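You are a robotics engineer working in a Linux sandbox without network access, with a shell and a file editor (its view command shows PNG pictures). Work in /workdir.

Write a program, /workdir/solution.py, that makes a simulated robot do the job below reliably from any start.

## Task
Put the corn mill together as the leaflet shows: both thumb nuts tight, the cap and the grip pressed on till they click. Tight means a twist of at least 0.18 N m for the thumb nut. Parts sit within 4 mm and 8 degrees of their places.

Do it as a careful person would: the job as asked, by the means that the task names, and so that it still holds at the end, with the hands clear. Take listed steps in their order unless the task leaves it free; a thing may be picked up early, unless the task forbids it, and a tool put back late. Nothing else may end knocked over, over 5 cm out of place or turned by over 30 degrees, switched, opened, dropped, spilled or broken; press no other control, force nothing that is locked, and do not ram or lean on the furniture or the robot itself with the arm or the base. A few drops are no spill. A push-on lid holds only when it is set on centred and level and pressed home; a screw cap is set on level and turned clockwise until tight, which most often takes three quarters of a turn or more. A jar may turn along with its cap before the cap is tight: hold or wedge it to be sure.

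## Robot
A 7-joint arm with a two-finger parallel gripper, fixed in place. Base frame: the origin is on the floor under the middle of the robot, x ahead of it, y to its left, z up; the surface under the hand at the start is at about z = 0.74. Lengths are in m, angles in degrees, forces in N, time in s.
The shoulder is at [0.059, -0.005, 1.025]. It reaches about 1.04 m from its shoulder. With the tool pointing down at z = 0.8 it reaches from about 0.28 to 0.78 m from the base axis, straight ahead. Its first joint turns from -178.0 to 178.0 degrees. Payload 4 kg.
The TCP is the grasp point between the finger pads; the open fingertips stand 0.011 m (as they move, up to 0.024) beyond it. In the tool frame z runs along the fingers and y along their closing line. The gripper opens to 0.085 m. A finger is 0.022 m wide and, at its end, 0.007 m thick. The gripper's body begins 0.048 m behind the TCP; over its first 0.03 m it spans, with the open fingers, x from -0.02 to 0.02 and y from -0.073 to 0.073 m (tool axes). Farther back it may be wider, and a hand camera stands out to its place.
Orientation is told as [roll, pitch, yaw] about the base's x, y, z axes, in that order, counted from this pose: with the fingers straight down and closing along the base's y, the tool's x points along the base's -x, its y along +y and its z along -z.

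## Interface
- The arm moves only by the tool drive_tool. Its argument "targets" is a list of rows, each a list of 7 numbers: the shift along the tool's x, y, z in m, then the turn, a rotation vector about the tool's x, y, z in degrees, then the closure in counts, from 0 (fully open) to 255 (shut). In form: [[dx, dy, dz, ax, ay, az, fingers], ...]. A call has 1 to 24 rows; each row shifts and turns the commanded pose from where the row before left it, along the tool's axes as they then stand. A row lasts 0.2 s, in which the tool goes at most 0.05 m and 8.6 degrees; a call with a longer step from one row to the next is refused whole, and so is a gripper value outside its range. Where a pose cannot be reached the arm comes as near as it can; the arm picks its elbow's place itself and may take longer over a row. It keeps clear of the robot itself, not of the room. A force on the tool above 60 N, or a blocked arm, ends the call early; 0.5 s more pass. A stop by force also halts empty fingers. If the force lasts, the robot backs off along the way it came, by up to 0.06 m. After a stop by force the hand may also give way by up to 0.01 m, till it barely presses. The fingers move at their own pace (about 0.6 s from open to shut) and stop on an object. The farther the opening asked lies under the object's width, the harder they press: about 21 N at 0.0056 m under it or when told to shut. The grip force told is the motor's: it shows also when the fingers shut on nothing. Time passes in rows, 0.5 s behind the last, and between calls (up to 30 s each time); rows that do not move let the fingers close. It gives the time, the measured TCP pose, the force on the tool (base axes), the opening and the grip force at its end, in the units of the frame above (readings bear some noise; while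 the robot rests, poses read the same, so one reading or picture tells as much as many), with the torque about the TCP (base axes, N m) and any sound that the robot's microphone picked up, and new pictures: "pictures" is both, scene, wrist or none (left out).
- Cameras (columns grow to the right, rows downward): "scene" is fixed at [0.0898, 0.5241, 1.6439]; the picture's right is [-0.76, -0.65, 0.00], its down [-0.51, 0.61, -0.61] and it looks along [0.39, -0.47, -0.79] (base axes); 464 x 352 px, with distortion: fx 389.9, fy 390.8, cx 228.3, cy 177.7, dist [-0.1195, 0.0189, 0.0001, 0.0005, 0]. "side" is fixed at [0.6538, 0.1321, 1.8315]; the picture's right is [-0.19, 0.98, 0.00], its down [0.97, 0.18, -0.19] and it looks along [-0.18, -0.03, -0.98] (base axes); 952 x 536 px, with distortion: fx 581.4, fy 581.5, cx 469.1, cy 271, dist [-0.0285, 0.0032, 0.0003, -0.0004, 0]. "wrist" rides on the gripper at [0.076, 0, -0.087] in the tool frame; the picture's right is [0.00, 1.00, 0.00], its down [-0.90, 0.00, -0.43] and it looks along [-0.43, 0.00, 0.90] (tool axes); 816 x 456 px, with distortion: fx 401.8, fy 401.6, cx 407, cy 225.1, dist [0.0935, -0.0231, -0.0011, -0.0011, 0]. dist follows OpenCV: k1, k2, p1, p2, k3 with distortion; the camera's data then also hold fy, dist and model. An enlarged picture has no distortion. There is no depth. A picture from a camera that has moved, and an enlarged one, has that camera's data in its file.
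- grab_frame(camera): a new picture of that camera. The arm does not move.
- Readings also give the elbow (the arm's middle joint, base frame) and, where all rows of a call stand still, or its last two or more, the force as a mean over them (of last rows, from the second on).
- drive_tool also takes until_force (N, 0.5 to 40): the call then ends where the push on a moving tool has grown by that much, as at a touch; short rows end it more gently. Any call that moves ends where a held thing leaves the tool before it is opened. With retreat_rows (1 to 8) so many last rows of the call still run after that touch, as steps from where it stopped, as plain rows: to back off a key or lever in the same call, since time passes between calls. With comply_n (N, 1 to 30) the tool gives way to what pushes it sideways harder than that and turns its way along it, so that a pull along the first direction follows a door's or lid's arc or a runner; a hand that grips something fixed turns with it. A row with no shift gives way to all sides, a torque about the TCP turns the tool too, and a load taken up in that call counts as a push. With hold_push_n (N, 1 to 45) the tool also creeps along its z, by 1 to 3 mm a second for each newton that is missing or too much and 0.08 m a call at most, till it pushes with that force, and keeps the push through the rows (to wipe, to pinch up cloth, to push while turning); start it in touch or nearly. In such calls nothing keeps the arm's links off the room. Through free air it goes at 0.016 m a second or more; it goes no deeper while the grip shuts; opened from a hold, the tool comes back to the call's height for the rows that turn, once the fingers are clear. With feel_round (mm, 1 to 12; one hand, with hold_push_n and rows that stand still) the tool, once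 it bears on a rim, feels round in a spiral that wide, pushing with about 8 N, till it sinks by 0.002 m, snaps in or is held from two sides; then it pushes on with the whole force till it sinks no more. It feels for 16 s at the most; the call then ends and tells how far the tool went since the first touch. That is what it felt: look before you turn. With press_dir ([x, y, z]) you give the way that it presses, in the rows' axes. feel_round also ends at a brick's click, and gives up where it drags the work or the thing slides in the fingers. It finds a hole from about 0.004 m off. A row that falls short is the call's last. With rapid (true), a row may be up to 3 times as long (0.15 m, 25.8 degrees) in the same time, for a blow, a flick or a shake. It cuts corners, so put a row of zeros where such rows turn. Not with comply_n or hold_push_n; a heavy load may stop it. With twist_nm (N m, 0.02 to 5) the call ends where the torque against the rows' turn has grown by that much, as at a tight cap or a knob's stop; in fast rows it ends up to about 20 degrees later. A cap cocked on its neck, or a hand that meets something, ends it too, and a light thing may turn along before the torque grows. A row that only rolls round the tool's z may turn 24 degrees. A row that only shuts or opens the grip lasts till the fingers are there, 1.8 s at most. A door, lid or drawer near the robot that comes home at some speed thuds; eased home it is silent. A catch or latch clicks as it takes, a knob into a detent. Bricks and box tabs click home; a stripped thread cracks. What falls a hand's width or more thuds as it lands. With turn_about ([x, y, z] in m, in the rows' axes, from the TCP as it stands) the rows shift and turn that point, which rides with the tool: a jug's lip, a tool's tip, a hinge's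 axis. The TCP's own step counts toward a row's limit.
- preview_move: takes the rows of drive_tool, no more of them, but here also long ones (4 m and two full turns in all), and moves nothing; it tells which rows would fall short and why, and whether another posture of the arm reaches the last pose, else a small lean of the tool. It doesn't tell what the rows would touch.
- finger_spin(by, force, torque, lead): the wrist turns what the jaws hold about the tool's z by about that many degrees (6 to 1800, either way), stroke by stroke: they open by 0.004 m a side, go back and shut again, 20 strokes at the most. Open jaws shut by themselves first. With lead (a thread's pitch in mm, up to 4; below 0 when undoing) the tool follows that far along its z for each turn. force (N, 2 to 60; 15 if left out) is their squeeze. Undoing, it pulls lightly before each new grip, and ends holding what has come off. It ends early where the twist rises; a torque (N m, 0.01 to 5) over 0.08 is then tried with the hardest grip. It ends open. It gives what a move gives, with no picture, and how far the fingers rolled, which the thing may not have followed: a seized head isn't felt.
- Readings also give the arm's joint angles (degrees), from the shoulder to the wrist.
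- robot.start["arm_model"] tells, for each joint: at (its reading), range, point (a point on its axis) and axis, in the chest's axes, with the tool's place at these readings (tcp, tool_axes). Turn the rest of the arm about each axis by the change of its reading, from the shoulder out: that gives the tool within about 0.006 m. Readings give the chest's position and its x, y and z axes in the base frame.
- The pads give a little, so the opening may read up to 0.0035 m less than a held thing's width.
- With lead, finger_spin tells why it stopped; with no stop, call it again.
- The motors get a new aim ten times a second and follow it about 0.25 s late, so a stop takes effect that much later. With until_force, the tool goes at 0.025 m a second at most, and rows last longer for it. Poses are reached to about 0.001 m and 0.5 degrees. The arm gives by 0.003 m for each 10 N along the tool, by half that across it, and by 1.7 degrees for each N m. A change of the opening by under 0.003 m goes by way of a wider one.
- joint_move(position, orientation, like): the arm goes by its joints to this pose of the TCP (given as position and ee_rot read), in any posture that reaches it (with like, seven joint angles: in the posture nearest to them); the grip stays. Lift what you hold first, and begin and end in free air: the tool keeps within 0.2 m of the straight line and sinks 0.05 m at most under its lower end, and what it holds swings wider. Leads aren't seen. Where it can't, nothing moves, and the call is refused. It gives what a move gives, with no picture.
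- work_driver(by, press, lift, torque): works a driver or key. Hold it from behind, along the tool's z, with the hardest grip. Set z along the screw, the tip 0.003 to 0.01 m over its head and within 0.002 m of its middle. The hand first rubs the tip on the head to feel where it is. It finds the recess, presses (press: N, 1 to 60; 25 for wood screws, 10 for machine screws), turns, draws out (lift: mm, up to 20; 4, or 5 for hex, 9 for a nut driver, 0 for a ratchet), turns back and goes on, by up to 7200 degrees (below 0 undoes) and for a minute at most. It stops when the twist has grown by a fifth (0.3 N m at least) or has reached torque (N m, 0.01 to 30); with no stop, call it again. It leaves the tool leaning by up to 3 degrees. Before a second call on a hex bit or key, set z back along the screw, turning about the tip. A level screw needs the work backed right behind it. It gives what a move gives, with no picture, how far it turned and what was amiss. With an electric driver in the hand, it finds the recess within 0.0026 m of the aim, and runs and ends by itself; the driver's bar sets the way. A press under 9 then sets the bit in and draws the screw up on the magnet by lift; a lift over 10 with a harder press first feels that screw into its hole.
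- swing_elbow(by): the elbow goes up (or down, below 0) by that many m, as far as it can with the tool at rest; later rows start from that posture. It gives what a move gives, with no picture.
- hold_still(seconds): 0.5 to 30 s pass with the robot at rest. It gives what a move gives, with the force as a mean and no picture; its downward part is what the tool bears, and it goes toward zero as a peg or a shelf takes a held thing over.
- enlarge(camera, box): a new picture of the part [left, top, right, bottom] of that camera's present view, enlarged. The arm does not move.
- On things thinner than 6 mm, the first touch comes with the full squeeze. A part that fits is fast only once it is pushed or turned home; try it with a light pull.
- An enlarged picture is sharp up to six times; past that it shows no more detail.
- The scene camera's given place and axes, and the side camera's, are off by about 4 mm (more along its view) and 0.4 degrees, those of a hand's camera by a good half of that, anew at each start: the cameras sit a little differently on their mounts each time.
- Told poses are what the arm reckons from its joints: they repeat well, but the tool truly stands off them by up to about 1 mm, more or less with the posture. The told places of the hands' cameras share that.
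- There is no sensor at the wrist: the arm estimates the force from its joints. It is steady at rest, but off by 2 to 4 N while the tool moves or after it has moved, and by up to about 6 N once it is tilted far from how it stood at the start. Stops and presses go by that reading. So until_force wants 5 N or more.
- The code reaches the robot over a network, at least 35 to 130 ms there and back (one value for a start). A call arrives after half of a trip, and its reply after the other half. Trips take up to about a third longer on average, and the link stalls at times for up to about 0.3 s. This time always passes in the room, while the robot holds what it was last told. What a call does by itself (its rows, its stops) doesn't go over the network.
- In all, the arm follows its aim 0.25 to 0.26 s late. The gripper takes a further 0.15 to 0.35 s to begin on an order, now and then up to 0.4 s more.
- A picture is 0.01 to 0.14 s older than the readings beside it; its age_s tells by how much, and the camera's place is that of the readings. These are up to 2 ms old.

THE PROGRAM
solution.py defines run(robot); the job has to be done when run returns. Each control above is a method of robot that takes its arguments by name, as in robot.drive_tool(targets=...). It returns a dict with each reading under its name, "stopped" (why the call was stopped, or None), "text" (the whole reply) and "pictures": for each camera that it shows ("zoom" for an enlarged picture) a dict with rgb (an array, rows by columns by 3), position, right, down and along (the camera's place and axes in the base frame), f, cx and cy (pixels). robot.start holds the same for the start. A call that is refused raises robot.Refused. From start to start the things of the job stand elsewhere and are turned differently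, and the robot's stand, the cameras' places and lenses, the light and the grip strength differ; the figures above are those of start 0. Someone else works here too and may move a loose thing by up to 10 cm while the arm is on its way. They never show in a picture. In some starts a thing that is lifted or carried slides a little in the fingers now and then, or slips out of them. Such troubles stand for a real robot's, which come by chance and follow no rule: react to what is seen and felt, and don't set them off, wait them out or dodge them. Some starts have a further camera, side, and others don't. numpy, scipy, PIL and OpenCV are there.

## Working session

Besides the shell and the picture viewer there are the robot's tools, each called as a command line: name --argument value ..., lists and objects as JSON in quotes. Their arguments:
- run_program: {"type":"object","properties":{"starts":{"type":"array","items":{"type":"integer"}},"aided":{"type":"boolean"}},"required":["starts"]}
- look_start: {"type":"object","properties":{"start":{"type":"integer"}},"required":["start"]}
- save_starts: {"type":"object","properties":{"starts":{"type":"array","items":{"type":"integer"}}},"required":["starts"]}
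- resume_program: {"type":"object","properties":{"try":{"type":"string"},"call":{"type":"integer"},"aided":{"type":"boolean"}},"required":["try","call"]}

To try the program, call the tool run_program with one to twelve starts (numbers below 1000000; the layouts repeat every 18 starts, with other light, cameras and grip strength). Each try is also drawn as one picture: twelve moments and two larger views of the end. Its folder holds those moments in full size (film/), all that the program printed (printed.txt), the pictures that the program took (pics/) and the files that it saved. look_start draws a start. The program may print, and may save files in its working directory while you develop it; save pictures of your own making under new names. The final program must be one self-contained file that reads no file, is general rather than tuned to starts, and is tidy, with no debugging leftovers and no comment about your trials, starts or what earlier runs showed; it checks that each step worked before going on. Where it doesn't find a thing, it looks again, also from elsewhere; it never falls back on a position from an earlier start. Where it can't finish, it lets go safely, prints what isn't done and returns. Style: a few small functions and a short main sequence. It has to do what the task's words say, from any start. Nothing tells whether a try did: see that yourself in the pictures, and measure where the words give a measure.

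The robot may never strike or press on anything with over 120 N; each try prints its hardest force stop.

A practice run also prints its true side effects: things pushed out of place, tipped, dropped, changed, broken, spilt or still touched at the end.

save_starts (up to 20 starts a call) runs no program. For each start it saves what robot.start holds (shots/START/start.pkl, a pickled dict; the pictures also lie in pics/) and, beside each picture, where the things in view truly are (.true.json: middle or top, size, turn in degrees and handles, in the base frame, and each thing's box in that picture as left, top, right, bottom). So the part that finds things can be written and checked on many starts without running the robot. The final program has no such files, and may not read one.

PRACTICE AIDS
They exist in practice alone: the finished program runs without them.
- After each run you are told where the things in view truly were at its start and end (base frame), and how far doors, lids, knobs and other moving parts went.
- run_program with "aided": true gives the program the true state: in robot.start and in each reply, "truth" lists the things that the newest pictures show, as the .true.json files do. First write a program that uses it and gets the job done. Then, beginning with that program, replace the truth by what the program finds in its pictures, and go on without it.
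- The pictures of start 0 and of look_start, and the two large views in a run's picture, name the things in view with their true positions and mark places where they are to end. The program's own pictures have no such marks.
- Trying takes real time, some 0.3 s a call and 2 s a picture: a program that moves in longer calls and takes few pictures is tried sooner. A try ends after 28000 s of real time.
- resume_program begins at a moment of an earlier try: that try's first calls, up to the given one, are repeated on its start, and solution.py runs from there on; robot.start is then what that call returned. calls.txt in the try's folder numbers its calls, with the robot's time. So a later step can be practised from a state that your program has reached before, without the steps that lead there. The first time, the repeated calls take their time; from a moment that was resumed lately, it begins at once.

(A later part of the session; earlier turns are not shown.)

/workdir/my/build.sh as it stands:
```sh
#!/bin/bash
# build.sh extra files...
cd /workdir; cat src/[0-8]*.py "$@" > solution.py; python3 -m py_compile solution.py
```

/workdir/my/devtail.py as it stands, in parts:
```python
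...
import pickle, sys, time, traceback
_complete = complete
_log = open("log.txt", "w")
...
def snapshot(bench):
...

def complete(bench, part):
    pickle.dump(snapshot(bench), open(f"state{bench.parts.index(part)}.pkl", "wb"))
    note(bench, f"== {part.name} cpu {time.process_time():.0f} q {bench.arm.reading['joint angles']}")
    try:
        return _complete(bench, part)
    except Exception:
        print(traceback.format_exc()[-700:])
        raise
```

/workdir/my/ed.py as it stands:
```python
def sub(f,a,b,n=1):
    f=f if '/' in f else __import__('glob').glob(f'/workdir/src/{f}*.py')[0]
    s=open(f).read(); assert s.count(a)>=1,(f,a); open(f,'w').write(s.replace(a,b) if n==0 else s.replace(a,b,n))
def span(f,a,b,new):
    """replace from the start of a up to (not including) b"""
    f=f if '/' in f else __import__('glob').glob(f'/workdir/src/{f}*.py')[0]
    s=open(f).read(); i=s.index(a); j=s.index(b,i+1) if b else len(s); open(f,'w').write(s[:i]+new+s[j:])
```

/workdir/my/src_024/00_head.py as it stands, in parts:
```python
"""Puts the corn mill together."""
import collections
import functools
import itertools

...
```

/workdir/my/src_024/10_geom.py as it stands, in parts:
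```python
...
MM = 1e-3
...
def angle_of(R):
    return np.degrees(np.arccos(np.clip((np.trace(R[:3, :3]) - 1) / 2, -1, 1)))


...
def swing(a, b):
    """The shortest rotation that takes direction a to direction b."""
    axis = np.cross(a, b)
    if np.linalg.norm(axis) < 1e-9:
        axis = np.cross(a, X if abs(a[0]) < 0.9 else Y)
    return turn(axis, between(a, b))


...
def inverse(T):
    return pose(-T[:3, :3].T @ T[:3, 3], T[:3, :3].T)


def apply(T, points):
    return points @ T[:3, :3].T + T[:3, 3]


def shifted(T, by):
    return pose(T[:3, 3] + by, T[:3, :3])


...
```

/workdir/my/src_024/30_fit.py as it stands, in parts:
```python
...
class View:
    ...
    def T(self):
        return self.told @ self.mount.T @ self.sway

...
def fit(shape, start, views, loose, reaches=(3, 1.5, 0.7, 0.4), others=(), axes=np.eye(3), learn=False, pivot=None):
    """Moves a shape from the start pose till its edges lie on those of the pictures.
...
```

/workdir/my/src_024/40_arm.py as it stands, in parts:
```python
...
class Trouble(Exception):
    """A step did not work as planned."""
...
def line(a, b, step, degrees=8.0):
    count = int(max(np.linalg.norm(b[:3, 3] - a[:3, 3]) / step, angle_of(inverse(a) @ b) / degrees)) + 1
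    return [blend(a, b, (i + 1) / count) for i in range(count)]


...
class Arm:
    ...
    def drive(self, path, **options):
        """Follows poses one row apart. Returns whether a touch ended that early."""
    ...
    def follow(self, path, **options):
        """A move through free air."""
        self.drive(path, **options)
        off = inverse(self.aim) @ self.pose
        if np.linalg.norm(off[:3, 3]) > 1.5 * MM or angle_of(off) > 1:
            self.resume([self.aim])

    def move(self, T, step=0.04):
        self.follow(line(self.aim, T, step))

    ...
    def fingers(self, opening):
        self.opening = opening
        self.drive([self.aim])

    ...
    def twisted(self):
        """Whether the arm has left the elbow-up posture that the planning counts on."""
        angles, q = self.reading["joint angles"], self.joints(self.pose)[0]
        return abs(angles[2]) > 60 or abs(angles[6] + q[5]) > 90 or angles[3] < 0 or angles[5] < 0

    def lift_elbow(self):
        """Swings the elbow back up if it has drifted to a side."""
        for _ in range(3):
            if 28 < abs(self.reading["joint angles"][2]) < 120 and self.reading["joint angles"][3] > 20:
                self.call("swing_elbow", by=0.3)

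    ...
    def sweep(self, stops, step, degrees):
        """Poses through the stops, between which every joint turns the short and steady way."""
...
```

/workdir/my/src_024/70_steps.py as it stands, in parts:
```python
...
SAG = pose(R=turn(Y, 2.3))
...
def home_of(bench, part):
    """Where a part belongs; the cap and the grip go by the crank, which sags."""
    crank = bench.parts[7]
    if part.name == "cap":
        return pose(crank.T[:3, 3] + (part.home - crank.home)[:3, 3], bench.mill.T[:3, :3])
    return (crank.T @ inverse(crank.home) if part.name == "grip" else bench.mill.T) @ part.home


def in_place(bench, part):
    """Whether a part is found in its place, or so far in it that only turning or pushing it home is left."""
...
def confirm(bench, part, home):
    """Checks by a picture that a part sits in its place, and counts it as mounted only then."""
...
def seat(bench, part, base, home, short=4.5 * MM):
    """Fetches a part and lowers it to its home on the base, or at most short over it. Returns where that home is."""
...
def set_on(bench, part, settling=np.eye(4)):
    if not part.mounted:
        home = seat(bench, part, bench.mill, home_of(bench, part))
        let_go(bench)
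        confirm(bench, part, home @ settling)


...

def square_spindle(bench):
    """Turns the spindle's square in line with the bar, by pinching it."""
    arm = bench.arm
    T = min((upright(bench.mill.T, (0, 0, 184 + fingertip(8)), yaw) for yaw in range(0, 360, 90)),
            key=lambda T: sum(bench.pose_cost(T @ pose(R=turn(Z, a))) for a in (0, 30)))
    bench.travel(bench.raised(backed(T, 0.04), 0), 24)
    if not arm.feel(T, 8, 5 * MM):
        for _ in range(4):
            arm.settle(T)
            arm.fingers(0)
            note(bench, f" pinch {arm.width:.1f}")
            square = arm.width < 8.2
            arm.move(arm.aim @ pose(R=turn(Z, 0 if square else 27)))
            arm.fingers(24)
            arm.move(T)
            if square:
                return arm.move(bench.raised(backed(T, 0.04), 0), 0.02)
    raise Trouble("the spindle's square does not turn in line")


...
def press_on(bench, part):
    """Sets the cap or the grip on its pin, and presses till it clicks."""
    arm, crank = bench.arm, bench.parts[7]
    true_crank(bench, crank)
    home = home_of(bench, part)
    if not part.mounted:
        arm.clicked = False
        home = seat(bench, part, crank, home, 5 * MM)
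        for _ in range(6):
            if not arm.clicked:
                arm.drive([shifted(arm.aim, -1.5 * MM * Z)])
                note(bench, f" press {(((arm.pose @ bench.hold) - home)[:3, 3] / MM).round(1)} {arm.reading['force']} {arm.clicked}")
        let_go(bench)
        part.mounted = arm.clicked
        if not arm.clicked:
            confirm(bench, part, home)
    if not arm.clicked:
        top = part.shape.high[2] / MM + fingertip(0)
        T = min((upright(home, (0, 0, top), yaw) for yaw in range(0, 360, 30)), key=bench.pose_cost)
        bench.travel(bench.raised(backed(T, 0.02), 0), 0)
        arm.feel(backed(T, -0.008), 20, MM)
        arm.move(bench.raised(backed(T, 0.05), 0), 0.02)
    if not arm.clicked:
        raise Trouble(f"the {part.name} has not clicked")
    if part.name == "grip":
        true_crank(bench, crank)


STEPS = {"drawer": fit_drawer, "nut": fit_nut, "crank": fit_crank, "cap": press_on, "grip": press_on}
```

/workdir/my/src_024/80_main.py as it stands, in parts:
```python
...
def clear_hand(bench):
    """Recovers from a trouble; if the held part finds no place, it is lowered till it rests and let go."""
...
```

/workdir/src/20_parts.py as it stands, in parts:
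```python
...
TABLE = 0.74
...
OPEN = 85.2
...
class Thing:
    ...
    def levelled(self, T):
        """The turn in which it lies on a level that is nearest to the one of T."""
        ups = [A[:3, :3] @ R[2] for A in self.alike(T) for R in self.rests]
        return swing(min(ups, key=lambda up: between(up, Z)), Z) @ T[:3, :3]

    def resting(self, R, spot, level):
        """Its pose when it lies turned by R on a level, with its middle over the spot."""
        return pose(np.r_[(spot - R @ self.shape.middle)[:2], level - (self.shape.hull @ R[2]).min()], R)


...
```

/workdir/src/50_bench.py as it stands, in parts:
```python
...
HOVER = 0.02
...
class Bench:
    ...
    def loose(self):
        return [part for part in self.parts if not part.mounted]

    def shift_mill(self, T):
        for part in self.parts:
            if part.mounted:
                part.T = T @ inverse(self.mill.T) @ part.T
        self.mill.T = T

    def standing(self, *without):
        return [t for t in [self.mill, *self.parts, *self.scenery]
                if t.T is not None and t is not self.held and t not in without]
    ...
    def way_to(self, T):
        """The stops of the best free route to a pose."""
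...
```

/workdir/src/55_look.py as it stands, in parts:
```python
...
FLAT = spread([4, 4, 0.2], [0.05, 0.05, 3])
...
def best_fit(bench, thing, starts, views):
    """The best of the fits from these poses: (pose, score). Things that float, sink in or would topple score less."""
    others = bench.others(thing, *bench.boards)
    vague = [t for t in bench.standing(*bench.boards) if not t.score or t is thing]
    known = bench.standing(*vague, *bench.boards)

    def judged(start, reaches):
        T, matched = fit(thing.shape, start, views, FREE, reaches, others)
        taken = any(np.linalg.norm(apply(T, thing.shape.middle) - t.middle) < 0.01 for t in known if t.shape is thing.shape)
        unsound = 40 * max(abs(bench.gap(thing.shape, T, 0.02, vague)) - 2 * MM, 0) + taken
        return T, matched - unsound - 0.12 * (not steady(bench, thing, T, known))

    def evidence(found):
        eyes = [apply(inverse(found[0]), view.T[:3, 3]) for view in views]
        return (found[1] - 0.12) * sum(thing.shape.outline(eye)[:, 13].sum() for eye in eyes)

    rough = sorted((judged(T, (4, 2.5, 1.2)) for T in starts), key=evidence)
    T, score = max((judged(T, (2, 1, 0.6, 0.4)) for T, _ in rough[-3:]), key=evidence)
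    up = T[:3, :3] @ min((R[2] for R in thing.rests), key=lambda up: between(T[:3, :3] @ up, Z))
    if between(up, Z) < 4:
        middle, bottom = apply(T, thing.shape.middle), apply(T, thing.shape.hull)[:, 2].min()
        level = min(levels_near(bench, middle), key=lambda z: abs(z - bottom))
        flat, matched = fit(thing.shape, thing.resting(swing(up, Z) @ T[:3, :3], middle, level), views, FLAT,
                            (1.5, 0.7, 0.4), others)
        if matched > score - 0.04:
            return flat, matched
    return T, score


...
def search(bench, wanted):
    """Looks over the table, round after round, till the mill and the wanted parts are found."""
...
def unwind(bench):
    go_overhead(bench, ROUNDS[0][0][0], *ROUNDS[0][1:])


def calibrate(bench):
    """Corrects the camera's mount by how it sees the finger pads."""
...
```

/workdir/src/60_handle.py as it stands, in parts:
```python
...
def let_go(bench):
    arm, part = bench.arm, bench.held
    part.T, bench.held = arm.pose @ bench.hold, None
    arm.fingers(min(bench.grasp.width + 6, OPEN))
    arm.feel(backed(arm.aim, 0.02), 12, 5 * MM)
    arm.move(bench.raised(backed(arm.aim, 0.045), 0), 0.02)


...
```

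```bash
cd /workdir && python3 - <<'E'
import sys; sys.path.insert(0,'my')
from ed import *
span('55','    up = T[:3, :3] @ min(','        middle, bottom','''    R = thing.levelled(T)
    if angle_of(R.T @ T[:3, :3]) < 4:
''')
sub('55','''fit(thing.shape, thing.resting(swing(up, Z) @ T[:3, :3], middle, level), views, FLAT,
                            (1.5, 0.7, 0.4), others)''','''fit(thing.shape, thing.resting(R, middle, level), views, FLAT, (1.5, 0.7, 0.4), others)''')
sub('70','''    if not part.mounted:
        home = seat(bench, part, bench.mill, home_of(bench, part))
        let_go(bench)
        confirm(bench, part, home @ settling)
''','''    home = home_of(bench, part)
    if not part.mounted:
        home = seat(bench, part, bench.mill, home)
        let_go(bench)
    confirm(bench, part, home @ settling)
''')
sub('70','''        square_spindle(bench)
    set_on(bench, crank, SAG)''','''        square_spindle(bench)
        set_on(bench, crank, SAG)''')
sub('70','''    part.T = T
    if np.linalg.norm(T[:3, 3] - home[:3, 3]) > 3.5 * MM or angle_of(inverse(home) @ T) > 6:
        raise Trouble(f"the {part.name} is not quite in its place")
    part.mounted = True
''','''    part.T, part.mounted = T, np.linalg.norm(T[:3, 3] - home[:3, 3]) < 3.5 * MM and angle_of(inverse(home) @ T) < 6
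    if not part.mounted:
        raise Trouble(f"the {part.name} is not quite in its place")
''')
span('80','def complete',None,'''def mount(bench, part):
    """Puts one part in its place, after a new search for whatever is not known to be where it was."""
    bench.arm.clicked = False
    bench.arm.lift_elbow()
    if bench.arm.twisted():
        note(bench, f"TWISTED {bench.arm.reading['joint angles']}")
        unwind(bench)
    if not all(thing.score for thing in (bench.mill, *bench.loose())):
        search(bench, [part, *bench.loose()])
    part.mounted = part.mounted or in_place(bench, part)
    STEPS.get(part.name, set_on)(bench, part)


def run(robot):
    bench, troubles = Bench(robot), collections.Counter()
    with contextlib.suppress(Trouble):
        calibrate(bench)
    done, last = 0, None
    while done < len(bench.parts) and troubles[part := bench.parts[done]] < 8:
        try:
            mount(bench, part)
            done += 1
        except Exception as trouble:
            note(bench, f"TROUBLE {trouble}")
            troubles[part], last = troubles[part] + 1, trouble
            clear_hand(bench)
            if part.name == "hopper":
                done -= 1  # The spindle stands free till the hopper is on, so it is checked again.
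    clear_hand(bench)
    if done < len(bench.parts):
        print(f"Not done: {', '.join(p.name for p in bench.parts[done:])} ({last}).")
    else:
        print("The mill is put together.")
''')
sub('00','import collections\n','import collections\nimport contextlib\n')
sub('my/devtail.py','_complete = complete','_mount = mount')
span('my/devtail.py','def complete',None,'''def mount(bench, part):
    if part is not globals().get('_last'):
        globals()['_last'] = part
        pickle.dump(snapshot(bench), open(f"state{bench.parts.index(part)}.pkl", "wb"))
        note(bench, f"== {part.name} cpu {time.process_time():.0f} q {bench.arm.reading['joint angles']}")
    _mount(bench, part)
''')
E
cat > my/devdrop2.py <<'E'


# ---- practice harness: lets parts go on their way to the mill
_hover, _luck, _seen, _note = hover, np.random.default_rng(), set(), note
CHANCE, _fails = {"drawer": 0.25, "ring": 0.3, "spindle": 0.4, "hopper": 0.4, "bar": 0.5, "nut": 0.5, "crank": 0.8, "cap": 0.7, "grip": 0.7}, []


def hover(bench, goal, entry):
    part, arm = bench.held, bench.arm
    if np.linalg.norm(entry) > 0 and part not in _seen:
        _seen.add(part)
        if _luck.random() < CHANCE[part.name]:
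            start = arm.aim
            stops = bench.way_to(shifted(goal, entry + HOVER * Z) @ inverse(bench.hold))
            path = line(start, stops[0], 0.04) + arm.sweep(stops, 0.025, 8)
            away = [np.linalg.norm((apply(T @ bench.hold, part.shape.middle) - bench.mill.middle)[:2]) for T in path]
            limit = _luck.uniform(0.125, 0.19)
            k = next((i for i, d in enumerate(away) if d < limit), len(path) - 3)
            k = max(k - 2, 1)
            arm.follow(path[:k])
            note(bench, f"INJECTED {part.name} at {away[k]:.2f} height {(arm.pose @ bench.hold)[2, 3] - TABLE:.2f}")
            arm.opening = min(arm.width + 8, OPEN)
            try:
                arm.drive(path[k:k + 2] + [path[k + 1]] * 2)
            except Trouble:
                pass
            arm.move(shifted(arm.aim, 0.05 * Z))
            arm.fingers(0)
            raise Trouble("dropped on purpose")
    return _hover(bench, goal, entry)


def note(bench, text, data=None):
    if "on purpose" not in text:
        _note(bench, text, data)
    if text.startswith("=="):
        _fails.clear()
    if text.startswith(("TROUBLE not found", "TROUBLE no way")):
        _fails.append(1)
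        if len(_fails) >= 2:
            bench.robot.grab_frame(camera="scene")
            raise SystemExit
E
cat my/resume.py | head -30; my/build.sh my/devtail.py my/devdrop2.py
```

```text
def restore(robot, folder, index):
    s = pickle.load(open(f"/workdir/runs/{folder}/state{index}.pkl", "rb"))
    lens = {**s["lens"], "rgb": np.zeros(s["lens"]["rgb"], np.uint8)}
    robot.start = {**s["start"], **robot.start, "pictures": {"wrist": lens}}
    robot.start["arm_model"], robot.start["chest position"] = s["start"]["arm_model"], s["start"]["chest position"]
    b = Bench(robot)
    for t, (T, score, mounted) in zip([b.mill, *b.parts, *b.scenery], s["things"]):
        t.T, t.score, t.mounted = T, score, mounted
    b.mount.T, b.mount.stiff = s["mount"]
    if s["napkin"] is not None:
        b.napkin.shape = Shape([Lathe(s["napkin"])])
    b.footing, b.arm.aim, b.arm.opening = s["footing"], s["aim"], s["opening"]
    return b
```

run_program --starts '[126,129,130,131,133,137,140,143]'

```text
start 126: the program ran to its end; ended at 1933 s after 958 calls; force stops 0; side effects: none; picture: runs/027_start126/film.png
truly, at the start (base frame, m): mill body middle [0.636, 0.107, 0.825], turned -87.0 degrees; meal drawer middle [0.467, 0.183, 0.76], turned 64.0 degrees; burr ring middle [0.44, 0.31, 0.753], turned -177.0 degrees; burr spindle middle [0.571, 0.467, 0.815], turned 133.0 degrees; copper hopper middle [0.623, 0.334, 0.778], turned -174.0 degrees; bridge bar middle [0.705, -0.16, 0.757], turned -90.0 degrees; mill crank middle [0.594, -0.202, 0.767], turned 149.0 degrees; thumb nut middle [0.54, -0.025, 0.75], turned 114.0 degrees; thumb nut middle [0.471, -0.203, 0.747], turned -70.0 degrees; spindle cap middle [0.722, -0.051, 0.761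], turned 91.0 degrees; crank grip middle [0.386, -0.118, 0.754], turned -72.0 degrees
truly, at the end (base frame, m): mill body middle [0.636, 0.107, 0.825], turned -87.0 degrees; meal drawer middle [0.611, 0.105, 0.774], turned -87.0 degrees; burr ring middle [0.637, 0.107, 0.835], turned -151.0 degrees; burr spindle middle [0.635, 0.106, 0.885], turned 4.0 degrees; copper hopper middle [0.636, 0.107, 0.858], turned -118.0 degrees; bridge bar middle [0.635, 0.107, 0.897], turned 93.0 degrees; mill crank middle [0.638, 0.058, 0.934], turned -87.0 degrees; thumb nut middle [0.639, 0.039, 0.909], turned -99.0 degrees; thumb nut middle [0.632, 0.175, 0.909], turned 169.0 degrees; spindle cap middle [0.635, 0.106, 0.948], turned -53.0 degrees; crank grip middle [0.641, 0.01, 0.947], turned 49.0 degrees; mill leaflet middle [0.878, 0.053, 0.873], turned -89.0 degrees; hopper board middle [0.615, 0.35, 0.746], turned -90.0 degrees; crank board middle [0.615, -0.16, 0.746], turned -90.0 degrees
[226] INJECTED drawer at 0.18 height 0.12; [395] slip; [589] the hopper is not where it was; [691] slip; [1354] slip; [1469] INJECTED cap at 0.18 height 0.14; [1800] INJECTED grip at 0.18 height 0.23; The mill is put together.

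start 129: the program ran to its end; ended at 1548 s after 809 calls; force stops 0; side effects: none; picture: runs/027_start129/film.png
truly, at the start (base frame, m): mill body middle [0.551, -0.426, 0.825], turned -133.0 degrees; meal drawer middle [0.646, -0.331, 0.772], turned 43.0 degrees; burr ring middle [0.599, -0.19, 0.765], turned -93.0 degrees; burr spindle middle [0.708, -0.154, 0.815], turned -14.0 degrees; copper hopper middle [0.801, -0.254, 0.778], turned 111.0 degrees; bridge bar middle [0.221, -0.613, 0.757], turned 52.0 degrees; mill crank middle [0.456, -0.552, 0.767], turned 145.0 degrees; thumb nut middle [0.451, -0.279, 0.747], turned 60.0 degrees; thumb nut middle [0.286, -0.686, 0.759], turned 9.0 degrees; spindle cap middle [0.27, -0.409, 0.751], turned -130.0 degrees; crank grip middle [0.366, -0.414, 0.761], turned -146.0 degrees
truly, at the end (base frame, m): mill body middle [0.551, -0.426, 0.825], turned -133.0 degrees; meal drawer middle [0.533, -0.409, 0.774], turned -133.0 degrees; burr ring middle [0.551, -0.425, 0.835], turned -56.0 degrees; burr spindle middle [0.551, -0.426, 0.885], turned 137.0 degrees; copper hopper middle [0.551, -0.425, 0.858], turned 47.0 degrees; bridge bar middle [0.551, -0.426, 0.897], turned -133.0 degrees; mill crank middle [0.518, -0.461, 0.934], turned -133.0 degrees; thumb nut middle [0.597, -0.376, 0.909], turned -115.0 degrees; thumb nut middle [0.505, -0.476, 0.909], turned 91.0 degrees; spindle cap middle [0.551, -0.426, 0.948], turned -139.0 degrees; crank grip middle [0.485, -0.497, 0.947], turned -139.0 degrees; crank board middle [0.345, -0.586, 0.746], turned -133.0 degrees; mill leaflet middle [0.709, -0.602, 0.873], turned -132.0 degrees
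[334] slip; [807] INJECTED nut at 0.20 height 0.19; [1130] INJECTED crank at 0.16 height 0.16; [1288] INJECTED cap at 0.21 height 0.21; [1429] INJECTED grip at 0.17 height 0.25; The mill is put together.

start 130: the program ran to its end; ended at 2294 s after 1076 calls; force stops 0; side effects: mill crank was dropped, not set down; mill bridge was dropped, not set down; mill spindle was dropped, not set down; picture: runs/027_start130/film.png
truly, at the start (base frame, m): mill body middle [0.657, 0.06, 0.825], turned -80.0 degrees; meal drawer middle [0.741, 0.354, 0.768], turned -91.0 degrees; burr ring middle [0.535, 0.456, 0.765], turned -48.0 degrees; burr spindle middle [0.73, 0.42, 0.803], turned -17.0 degrees; copper hopper middle [0.44, 0.24, 0.774], turned 160.0 degrees; bridge bar middle [0.349, -0.11, 0.745], turned 90.0 degrees; mill crank middle [0.618, -0.146, 0.767], turned -77.0 degrees; thumb nut middle [0.488, 0.003, 0.747], turned -113.0 degrees; thumb nut middle [0.69, -0.229, 0.759], turned -27.0 degrees; spindle cap middle [0.46, -0.072, 0.749], turned -78.0 degrees; crank grip middle [0.525, -0.052, 0.761], turned 75.0 degrees; crank board middle [0.615, -0.21, 0.746], turned -90.0 degrees; checked napkin middle [0.69, -0.452, 0.758], its own corners [[0.743, -0.419, 0.741], [0.776, -0.475, 0.763], [0.693, -0.515, 0.741], [0.596, -0.356, 0.741]], 24% lying open
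truly, at the end (base frame, m): mill body middle [0.657, 0.06, 0.825], turned -80.0 degrees; meal drawer middle [0.633, 0.056, 0.774], turned -80.0 degrees; burr ring middle [0.657, 0.06, 0.835], turned -126.0 degrees; burr spindle middle [0.658, 0.06, 0.885], turned 10.0 degrees; copper hopper middle [0.656, 0.061, 0.858], turned -56.0 degrees; bridge bar middle [0.657, 0.059, 0.897], turned -80.0 degrees; mill crank middle [0.667, 0.013, 0.934], turned -80.0 degrees; thumb nut middle [0.645, 0.127, 0.909], turned -90.0 degrees; thumb nut middle [0.669, -0.007, 0.909], turned -93.0 degrees; spindle cap middle [0.658, 0.06, 0.948], turned -26.0 degrees; crank grip middle [0.675, -0.035, 0.947], turned -18.0 degrees; crank board middle [0.615, -0.21, 0.746], turned -90.0 degrees; mill leaflet middle [0.887, 0.021, 0.873], turned -89.0 degrees
[272] INJECTED spindle at 0.19 height 0.15; [668] slip; [918] slip; [1166] INJECTED bar at 0.19 height 0.22; [1836] INJECTED crank at 0.21 height 0.17; [2026] INJECTED cap at 0.17 height 0.20; The mill is put together.

start 131: the program ran to its end; ended at 1622 s after 802 calls; force stops 0; side effects: mill nut0 was dropped, not set down; mill ring was dropped, not set down; mill spindle was dropped, not set down; mill crank was dropped, not set down; mill hopper was dropped, not set down; picture: runs/027_start131/film.png
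truly, at the start (base frame, m): mill body middle [0.68, 0.088, 0.825], turned -95.0 degrees; meal drawer middle [0.679, 0.31, 0.772], turned -141.0 degrees; burr ring middle [0.474, 0.092, 0.753], turned -135.0 degrees; burr spindle middle [0.511, 0.423, 0.815], turned 89.0 degrees; copper hopper middle [0.439, 0.342, 0.772], turned 168.0 degrees; bridge bar middle [0.793, -0.155, 0.752], turned -2.0 degrees; mill crank middle [0.647, -0.144, 0.767], turned -75.0 degrees; thumb nut middle [0.519, -0.326, 0.747], turned 128.0 degrees; thumb nut middle [0.519, -0.238, 0.759], turned 168.0 degrees; spindle cap middle [0.652, -0.248, 0.761], turned -3.0 degrees; crank grip middle [0.454, -0.056, 0.761], turned -177.0 degrees; hopper board middle [0.597, 0.352, 0.746], turned -99.0 degrees
truly, at the end (base frame, m): mill body middle [0.68, 0.088, 0.825], turned -95.0 degrees; meal drawer middle [0.655, 0.091, 0.774], turned -95.0 degrees; burr ring middle [0.68, 0.089, 0.835], turned -110.0 degrees; burr spindle middle [0.68, 0.089, 0.885], turned -5.0 degrees; copper hopper middle [0.68, 0.09, 0.858], turned 70.0 degrees; bridge bar middle [0.68, 0.089, 0.897], turned -96.0 degrees; mill crank middle [0.675, 0.041, 0.934], turned -96.0 degrees; thumb nut middle [0.673, 0.021, 0.909], turned 33.0 degrees; thumb nut middle [0.686, 0.156, 0.909], turned 43.0 degrees; spindle cap middle [0.68, 0.089, 0.948], turned 110.0 degrees; crank grip middle [0.67, -0.007, 0.947], turned -142.0 degrees; mill leaflet middle [0.888, 0.114, 0.873], turned -94.0 degrees; crank board middle [0.615, -0.16, 0.746], turned -90.0 degrees; hopper board middle [0.597, 0.352, 0.746], turned -99.0 degrees
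[239] INJECTED ring at 0.22 height 0.21; [335] INJECTED spindle at 0.17 height 0.21; [536] INJECTED hopper at 0.21 height 0.24; [959] INJECTED nut at 0.19 height 0.16; [1276] INJECTED crank at 0.19 height 0.21; [1352] the fingers did not shut on the crank as they should; [1432] slip; The mill is put together.

start 133: the program ran to its end; ended at 2021 s after 1112 calls; force stops 0; side effects: mill nut0 was dropped, not set down; mill spindle was dropped, not set down; mill crank was dropped, not set down; mill hopper was dropped, not set down; picture: runs/027_start133/film.png
truly, at the start (base frame, m): mill body middle [0.655, -0.194, 0.825], turned -91.0 degrees; meal drawer middle [0.462, -0.042, 0.769], turned 83.0 degrees; burr ring middle [0.553, 0.117, 0.765], turned 166.0 degrees; burr spindle middle [0.483, -0.143, 0.803], turned 140.0 degrees; copper hopper middle [0.674, 0.164, 0.778], turned -22.0 degrees; bridge bar middle [0.416, -0.504, 0.745], turned 120.0 degrees; mill crank middle [0.475, -0.275, 0.761], turned 116.0 degrees; thumb nut middle [0.535, -0.559, 0.759], turned 117.0 degrees; thumb nut middle [0.64, -0.348, 0.759], turned 62.0 degrees; spindle cap middle [0.524, -0.364, 0.761], turned -20.0 degrees; crank grip middle [0.602, -0.523, 0.773], turned 37.0 degrees
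truly, at the end (base frame, m): mill body middle [0.655, -0.194, 0.825], turned -91.0 degrees; meal drawer middle [0.63, -0.195, 0.774], turned -91.0 degrees; burr ring middle [0.656, -0.195, 0.835], turned -7.0 degrees; burr spindle middle [0.656, -0.195, 0.885], turned -2.0 degrees; copper hopper middle [0.656, -0.194, 0.858], turned -72.0 degrees; bridge bar middle [0.655, -0.195, 0.897], turned 89.0 degrees; mill crank middle [0.654, -0.243, 0.934], turned -92.0 degrees; thumb nut middle [0.657, -0.126, 0.909], turned 15.0 degrees; thumb nut middle [0.654, -0.262, 0.909], turned 105.0 degrees; spindle cap middle [0.656, -0.195, 0.948], turned 137.0 degrees; crank grip middle [0.653, -0.291, 0.947], turned -28.0 degrees; crank board middle [0.629, -0.439, 0.746], turned -91.0 degrees; mill leaflet middle [0.885, -0.209, 0.873], turned -91.0 degrees
[332] INJECTED spindle at 0.17 height 0.15; [472] INJECTED hopper at 0.21 height 0.23; [775] INJECTED nut at 0.21 height 0.23; [1437] INJECTED crank at 0.21 height 0.23; [1561] INJECTED cap at 0.16 height 0.21; [1729] the fingers did not shut on the grip as they should; [1892] INJECTED grip at 0.17 height 0.21; The mill is put together.

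start 137: the program ran to its end; ended at 2038 s after 1065 calls; force stops 0; side effects: mill crank was dropped, not set down; mill hopper was dropped, not set down; mill spindle was dropped, not set down; mill nut0 was dropped, not set down; picture: runs/027_start137/film.png
truly, at the start (base frame, m): mill body middle [0.614, 0.021, 0.825], turned -88.0 degrees; meal drawer middle [0.605, 0.255, 0.772], turned -76.0 degrees; burr ring middle [0.557, 0.378, 0.765], turned -138.0 degrees; burr spindle middle [0.471, 0.1, 0.803], turned 180.0 degrees; copper hopper middle [0.747, 0.371, 0.778], turned -42.0 degrees; bridge bar middle [0.402, -0.216, 0.745], turned -153.0 degrees; mill crank middle [0.439, -0.011, 0.755], turned 67.0 degrees; thumb nut middle [0.662, -0.318, 0.759], turned -86.0 degrees; thumb nut middle [0.651, -0.143, 0.759], turned 73.0 degrees; spindle cap middle [0.76, -0.077, 0.749], turned -165.0 degrees; crank grip middle [0.56, -0.117, 0.773], turned -25.0 degrees; hopper board middle [0.63, 0.315, 0.746], turned -86.0 degrees
truly, at the end (base frame, m): mill body middle [0.614, 0.021, 0.825], turned -88.0 degrees; meal drawer middle [0.589, 0.021, 0.774], turned -88.0 degrees; burr ring middle [0.615, 0.02, 0.835], turned 38.0 degrees; burr spindle middle [0.614, 0.021, 0.885], turned -177.0 degrees; copper hopper middle [0.615, 0.02, 0.858], turned 117.0 degrees; bridge bar middle [0.615, 0.02, 0.897], turned 92.0 degrees; mill crank middle [0.616, -0.027, 0.934], turned -88.0 degrees; thumb nut middle [0.617, -0.047, 0.909], turned 13.0 degrees; thumb nut middle [0.611, 0.089, 0.909], turned -17.0 degrees; spindle cap middle [0.614, 0.021, 0.948], turned -88.0 degrees; crank grip middle [0.587, -0.116, 0.766], turned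 -75.0 degrees; crank board middle [0.615, -0.21, 0.746], turned -90.0 degrees
[258] the drawer does not go into its opening; [338] the drawer is not where it was; [506] INJECTED spindle at 0.21 height 0.20; [648] INJECTED hopper at 0.17 height 0.21; [711] slip; [776] the hopper has slid in the fingers; [831] slip; [898] slip; [1315] INJECTED nut at 0.15 height 0.17; [1632] INJECTED crank at 0.17 height 0.25; [1713] slip; [1890] INJECTED grip at 0.15 height 0.07; [1937] no free way for the hand; [1956] no free way for the hand; [1968] no free way for the hand; [1978] no free way for the hand; [1989] no free way for the hand; [2009] no free way for the hand; [2027] no free way for the hand; Not done: grip (no free way for the hand).

start 140: the program ran to its end; ended at 1996 s after 1021 calls; force stops 0; side effects: mill crank was dropped, not set down; mill hopper was dropped, not set down; mill spindle was dropped, not set down; mill bridge was dropped, not set down; mill ring was dropped, not set down; mill nut0 was dropped, not set down; picture: runs/027_start140/film.png
truly, at the start (base frame, m): mill body middle [0.692, 0.023, 0.825], turned -88.0 degrees; meal drawer middle [0.744, 0.236, 0.772], turned 128.0 degrees; burr ring middle [0.48, 0.237, 0.753], turned -48.0 degrees; burr spindle middle [0.545, 0.143, 0.803], turned 170.0 degrees; copper hopper middle [0.771, 0.408, 0.772], turned 138.0 degrees; bridge bar middle [0.73, -0.205, 0.757], turned -137.0 degrees; mill crank middle [0.536, -0.076, 0.755], turned 13.0 degrees; thumb nut middle [0.522, -0.003, 0.747], turned 84.0 degrees; thumb nut middle [0.623, -0.287, 0.759], turned 39.0 degrees; spindle cap middle [0.502, -0.192, 0.749], turned -4.0 degrees; crank grip middle [0.701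, -0.1, 0.773], turned 80.0 degrees; hopper board middle [0.632, 0.312, 0.746], turned -78.0 degrees
truly, at the end (base frame, m): mill body middle [0.692, 0.023, 0.825], turned -88.0 degrees; meal drawer middle [0.667, 0.023, 0.774], turned -88.0 degrees; burr ring middle [0.691, 0.024, 0.835], turned -97.0 degrees; burr spindle middle [0.692, 0.024, 0.885], turned 2.0 degrees; copper hopper middle [0.692, 0.023, 0.858], turned 46.0 degrees; bridge bar middle [0.692, 0.024, 0.897], turned -88.0 degrees; mill crank middle [0.694, -0.024, 0.934], turned -88.0 degrees; thumb nut middle [0.689, 0.091, 0.909], turned 34.0 degrees; thumb nut middle [0.694, -0.045, 0.909], turned -50.0 degrees; spindle cap middle [0.692, 0.024, 0.948], turned -129.0 degrees; crank grip middle [0.696, -0.073, 0.947], turned 0.0 degrees; mill leaflet middle [0.928, 0.007, 0.873], turned -90.0 degrees; crank board middle [0.665, -0.21, 0.746], turned -90.0 degrees
[268] INJECTED ring at 0.16 height 0.20; [370] INJECTED spindle at 0.19 height 0.12; [579] INJECTED hopper at 0.20 height 0.22; [852] INJECTED bar at 0.17 height 0.23; [968] INJECTED nut at 0.18 height 0.25; [1256] the nut is not where it was; [1566] INJECTED crank at 0.19 height 0.15; [1688] INJECTED cap at 0.17 height 0.21; [1808] INJECTED grip at 0.12 height 0.07; The mill is put together.

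start 143: the program ran to its end; ended at 2098 s after 1271 calls; force stops 0; side effects: none; picture: runs/027_start143/film.png
truly, at the start (base frame, m): mill body middle [0.646, 0.075, 0.825], turned -87.0 degrees; meal drawer middle [0.623, 0.271, 0.772], turned 166.0 degrees; burr ring middle [0.439, 0.366, 0.753], turned -178.0 degrees; burr spindle middle [0.536, 0.455, 0.815], turned -48.0 degrees; copper hopper middle [0.72, 0.429, 0.778], turned 20.0 degrees; bridge bar middle [0.678, -0.18, 0.757], turned -93.0 degrees; mill crank middle [0.569, -0.168, 0.767], turned -160.0 degrees; thumb nut middle [0.451, 0.022, 0.747], turned 59.0 degrees; thumb nut middle [0.646, -0.048, 0.759], turned 127.0 degrees; spindle cap middle [0.557, -0.267, 0.761], turned -69.0 degrees; crank grip middle [0.5, 0.088, 0.761], turned -149.0 degrees; hopper board middle [0.62, 0.346, 0.746], turned -96.0 degrees
truly, at the end (base frame, m): mill body middle [0.646, 0.075, 0.825], turned -87.0 degrees; meal drawer middle [0.621, 0.074, 0.774], turned -87.0 degrees; burr ring middle [0.646, 0.075, 0.835], turned -151.0 degrees; burr spindle middle [0.646, 0.074, 0.885], turned 92.0 degrees; copper hopper middle [0.646, 0.074, 0.858], turned 45.0 degrees; bridge bar middle [0.646, 0.075, 0.897], turned 92.0 degrees; mill crank middle [0.648, 0.026, 0.934], turned -88.0 degrees; thumb nut middle [0.649, 0.008, 0.909], turned -158.0 degrees; thumb nut middle [0.643, 0.143, 0.909], turned 100.0 degrees; spindle cap middle [0.646, 0.074, 0.948], turned 139.0 degrees; crank grip middle [0.65, -0.022, 0.947], turned -140.0 degrees; mill leaflet middle [0.89, 0.072, 0.873], turned -88.0 degrees; crank board middle [0.615, -0.16, 0.746], turned -90.0 degrees
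[502] the bar does not go down into its place; [657] the bar does not go down into its place; [799] the bar does not go down into its place; [931] the bar does not go down into its place; [1076] the bar does not go down into its place; [1482] INJECTED nut at 0.21 height 0.25; [1804] INJECTED crank at 0.16 height 0.22; [1970] INJECTED cap at 0.17 height 0.23; The mill is put together.
```

```bash
cd /workdir && cp -r src my/src_027; sed -n '/== spindle/,/== nut/p' runs/027_start143/log.txt | grep -v "^.*inspect" | cut -c1-110 | (head -48; echo ...; tail -14)
```

```text
[309] == spindle cpu 69 q [16.2, 44.1, 18.0, 65.2, -12.4, 72.1, -56.8]
[313] pick spindle cost 0.3 lean 0 seen 0.47/0.51 [-0.2 -0.3  0. ]
[332]  hold 0.59 0.59 w 12.0 [-1.1  0.2 -0.2] [0.2 0.1 0. ]
[332]  base 0.73 [-0.2  0.9 -0. ]
[343]  down [-0.4  0.7 -0.1]
[347]  confirm 0.58 [-0.8 -0.4  0. ] 0.3
[347] == hopper cpu 71 q [4.0, 42.1, -7.5, 57.4, 5.1, 80.7, 81.8]
[354] pick hopper cost 1.1 lean -24 seen 0.86/0.91 [-0.4  0.2 -0.5]
[373]  hold 0.46 0.80 w 4.0 [ 3.6 -0.8 -2.8] [-2.1 -1.   0.9]
[373]  base 0.70 [-0.3 -1.1 -0.2]
[398]  down [-0.2 -0.3  0.4]
[401]  confirm 0.86 [ 0.2  0.4 -0.4] 0.5
[401] == bar cpu 81 q [-3.3, 47.9, 12.2, 55.1, -26.5, 92.8, -42.1]
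[410] pick bar cost 0.8 lean 0 seen 0.96/0.89 [ 0.2 -0.1  0.1]
[424]  hold 0.62 0.67 w 23.9 [-0.4  0.   0.1] [-0.   0.8 -0.1]
[424]  base 0.67 [-0.8 -0.5 -0. ]
[434]  down [ 0.2 -0.4 56. ]
[435]  hold 0.61 0.67 w 23.9 [0.1 0.  0.2] [0.  0.2 0. ]
[435]  base 0.64 [-0.7 -0.3 -0. ]
[448]  down [ 0.4 -0.3 55.7]
[449]  hold 0.61 0.66 w 23.9 [ 0.1 -0.   0. ] [-0. -0.  0.]
[449]  base 0.66 [-0.7 -0.6 -0.1]
[461]  down [-0.   0.6 55.8]
[462]  hold 0.61 0.67 w 23.9 [ 0.2 -0.   0. ] [-0.  0.  0.]
[462]  base 0.67 [-0.6 -0.4 -0.1]
[474]  down [ 0.5  0.2 55.8]
[476]  hold 0.62 0.67 w 23.9 [-0.1 -0.  -0. ] [ 0.  -0.1  0. ]
[476]  base 0.65 [-0.7 -0.3 -0. ]
[488]  down [ 0.3  0.3 55.6]
[490]  hold 0.60 0.67 w 23.9 [-0.1  0.   0. ] [-0. -0.  0.]
[490]  base 0.63 [-0.7 -0.6 -0. ]
[502]  down [ 0.2 -0.3 55.7]
[502] TROUBLE the bar does not go down into its place
[509]  hold 0.58 0.63 w 23.9 [0.3 0.  0.2] [ 0.  -0.6  0.1]
[520]  down [0.7 0.1 0.6]
[524]  put 0.54 [ 1.1 -0.3 -0. ]
[568] mill 0.69 at [0.6466 0.074  0.7402] -87.5 [0, 0]
[581] pick bar cost 0.1 lean 0 seen 0.56/0.61 [ 1.5 -0.1 -0. ]
[596]  hold 0.64 0.64 w 23.9 [ 0.2  0.1 -0.2] [-0.   1.1 -0.1]
[596]  base 0.66 [-0.3 -0.5 -0.1]
[605]  down [ 0.7 -0.5 55.7]
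[607]  hold 0.62 0.62 w 23.9 [ 0.3  0.  -0.1] [0. 0. 0.]
[607]  base 0.65 [-0.2 -0.3 -0.1]
[615]  down [-0.2 -0.4 55.6]
[617]  hold 0.63 0.63 w 23.9 [-0.1 -0.  -0. ] [ 0. -0.  0.]
[617]  base 0.66 [-0.2 -0.3 -0. ]
[625]  down [ 0.6  0.3 55.5]
[627]  hold 0.62 0.62 w 23.9 [ 0.2  0.  -0. ] [ 0. -0.  0.]
...
```

```bash
cd /workdir && grep -B4 -A7 "drawer does not go" runs/027_start137/log.txt | cut -c1-120; echo ...; sed -n '/INJECTED grip/,$p' runs/027_start137/log.txt | cut -c1-120 | head -8
```

```text
[216] room: tow 0 blocking []
[225] pick drawer cost 0.2 lean 0 seen 0.62/0.51 [ 0.1 -0.6 -0. ]
[240]  hold 0.51 0.57 w 56.0 [-0.8  0.3  0.7] [ 0.2  0.5 -0. ]
[256]  in [  0.3 -28.2  -1.3]
[258] TROUBLE the drawer does not go into its opening
[266]  hold 0.46 0.49 w 56.0 [-0.4  0.   0.4] [ 0.2 -0.6  0.2]
[279]  down [-0.1  0.  -0.5]
[283]  put 0.57 [-0.7 -0.2 -0.1]
[323] mill 0.72 at [0.6139 0.0212 0.739 ] -87.5 [np.float64(0.54), 0]
[323] room: tow 0 blocking []
[338] pick drawer cost 0.2 lean 0 seen 0.24/0.51 [ 1.4 -1.6  0.1]
[338] TROUBLE the drawer is not where it was
...
[1890] INJECTED grip at 0.15 height 0.07
[1924] inspect grip: grip 0.74 at [ 0.566 -0.116  0.764] tilt 84
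[1937]  crank 0.66 [-0.3  0.2  0.4] [-0.9  3.3 -0.4]
[1937] TROUBLE no free way for the hand
[1956]  crank 0.66 [-0.6  0.1  0.6] [-0.5  3.3 -0.6]
[1956] TROUBLE no free way for the hand
[1968]  crank 0.60 [-0.5 -0.6  0.4] [ 0.1  3.4 -0.1]
[1968] TROUBLE no free way for the hand
```

```bash
cd /workdir; wc -l src/*.py; ls runs | tail -20; cat my/build.sh
```

```text
    12 src/00_head.py
   240 src/10_geom.py
   207 src/20_parts.py
   153 src/30_fit.py
   125 src/35_search.py
    73 src/37_heap.py
   171 src/40_arm.py
   189 src/50_bench.py
   320 src/55_look.py
   253 src/60_handle.py
   364 src/70_steps.py
    53 src/80_main.py
  2160 total
025_start115
025_start119
025_start120
025_start125
026_start108
026_start109
026_start112
026_start113
026_start115
026_start119
026_start120
026_start125
027_start126
027_start129
027_start130
027_start131
027_start133
027_start137
027_start140
027_start143
#!/bin/bash
# build.sh extra files...
cd /workdir; cat src/[0-8]*.py "$@" > solution.py; python3 -m py_compile solution.py
```

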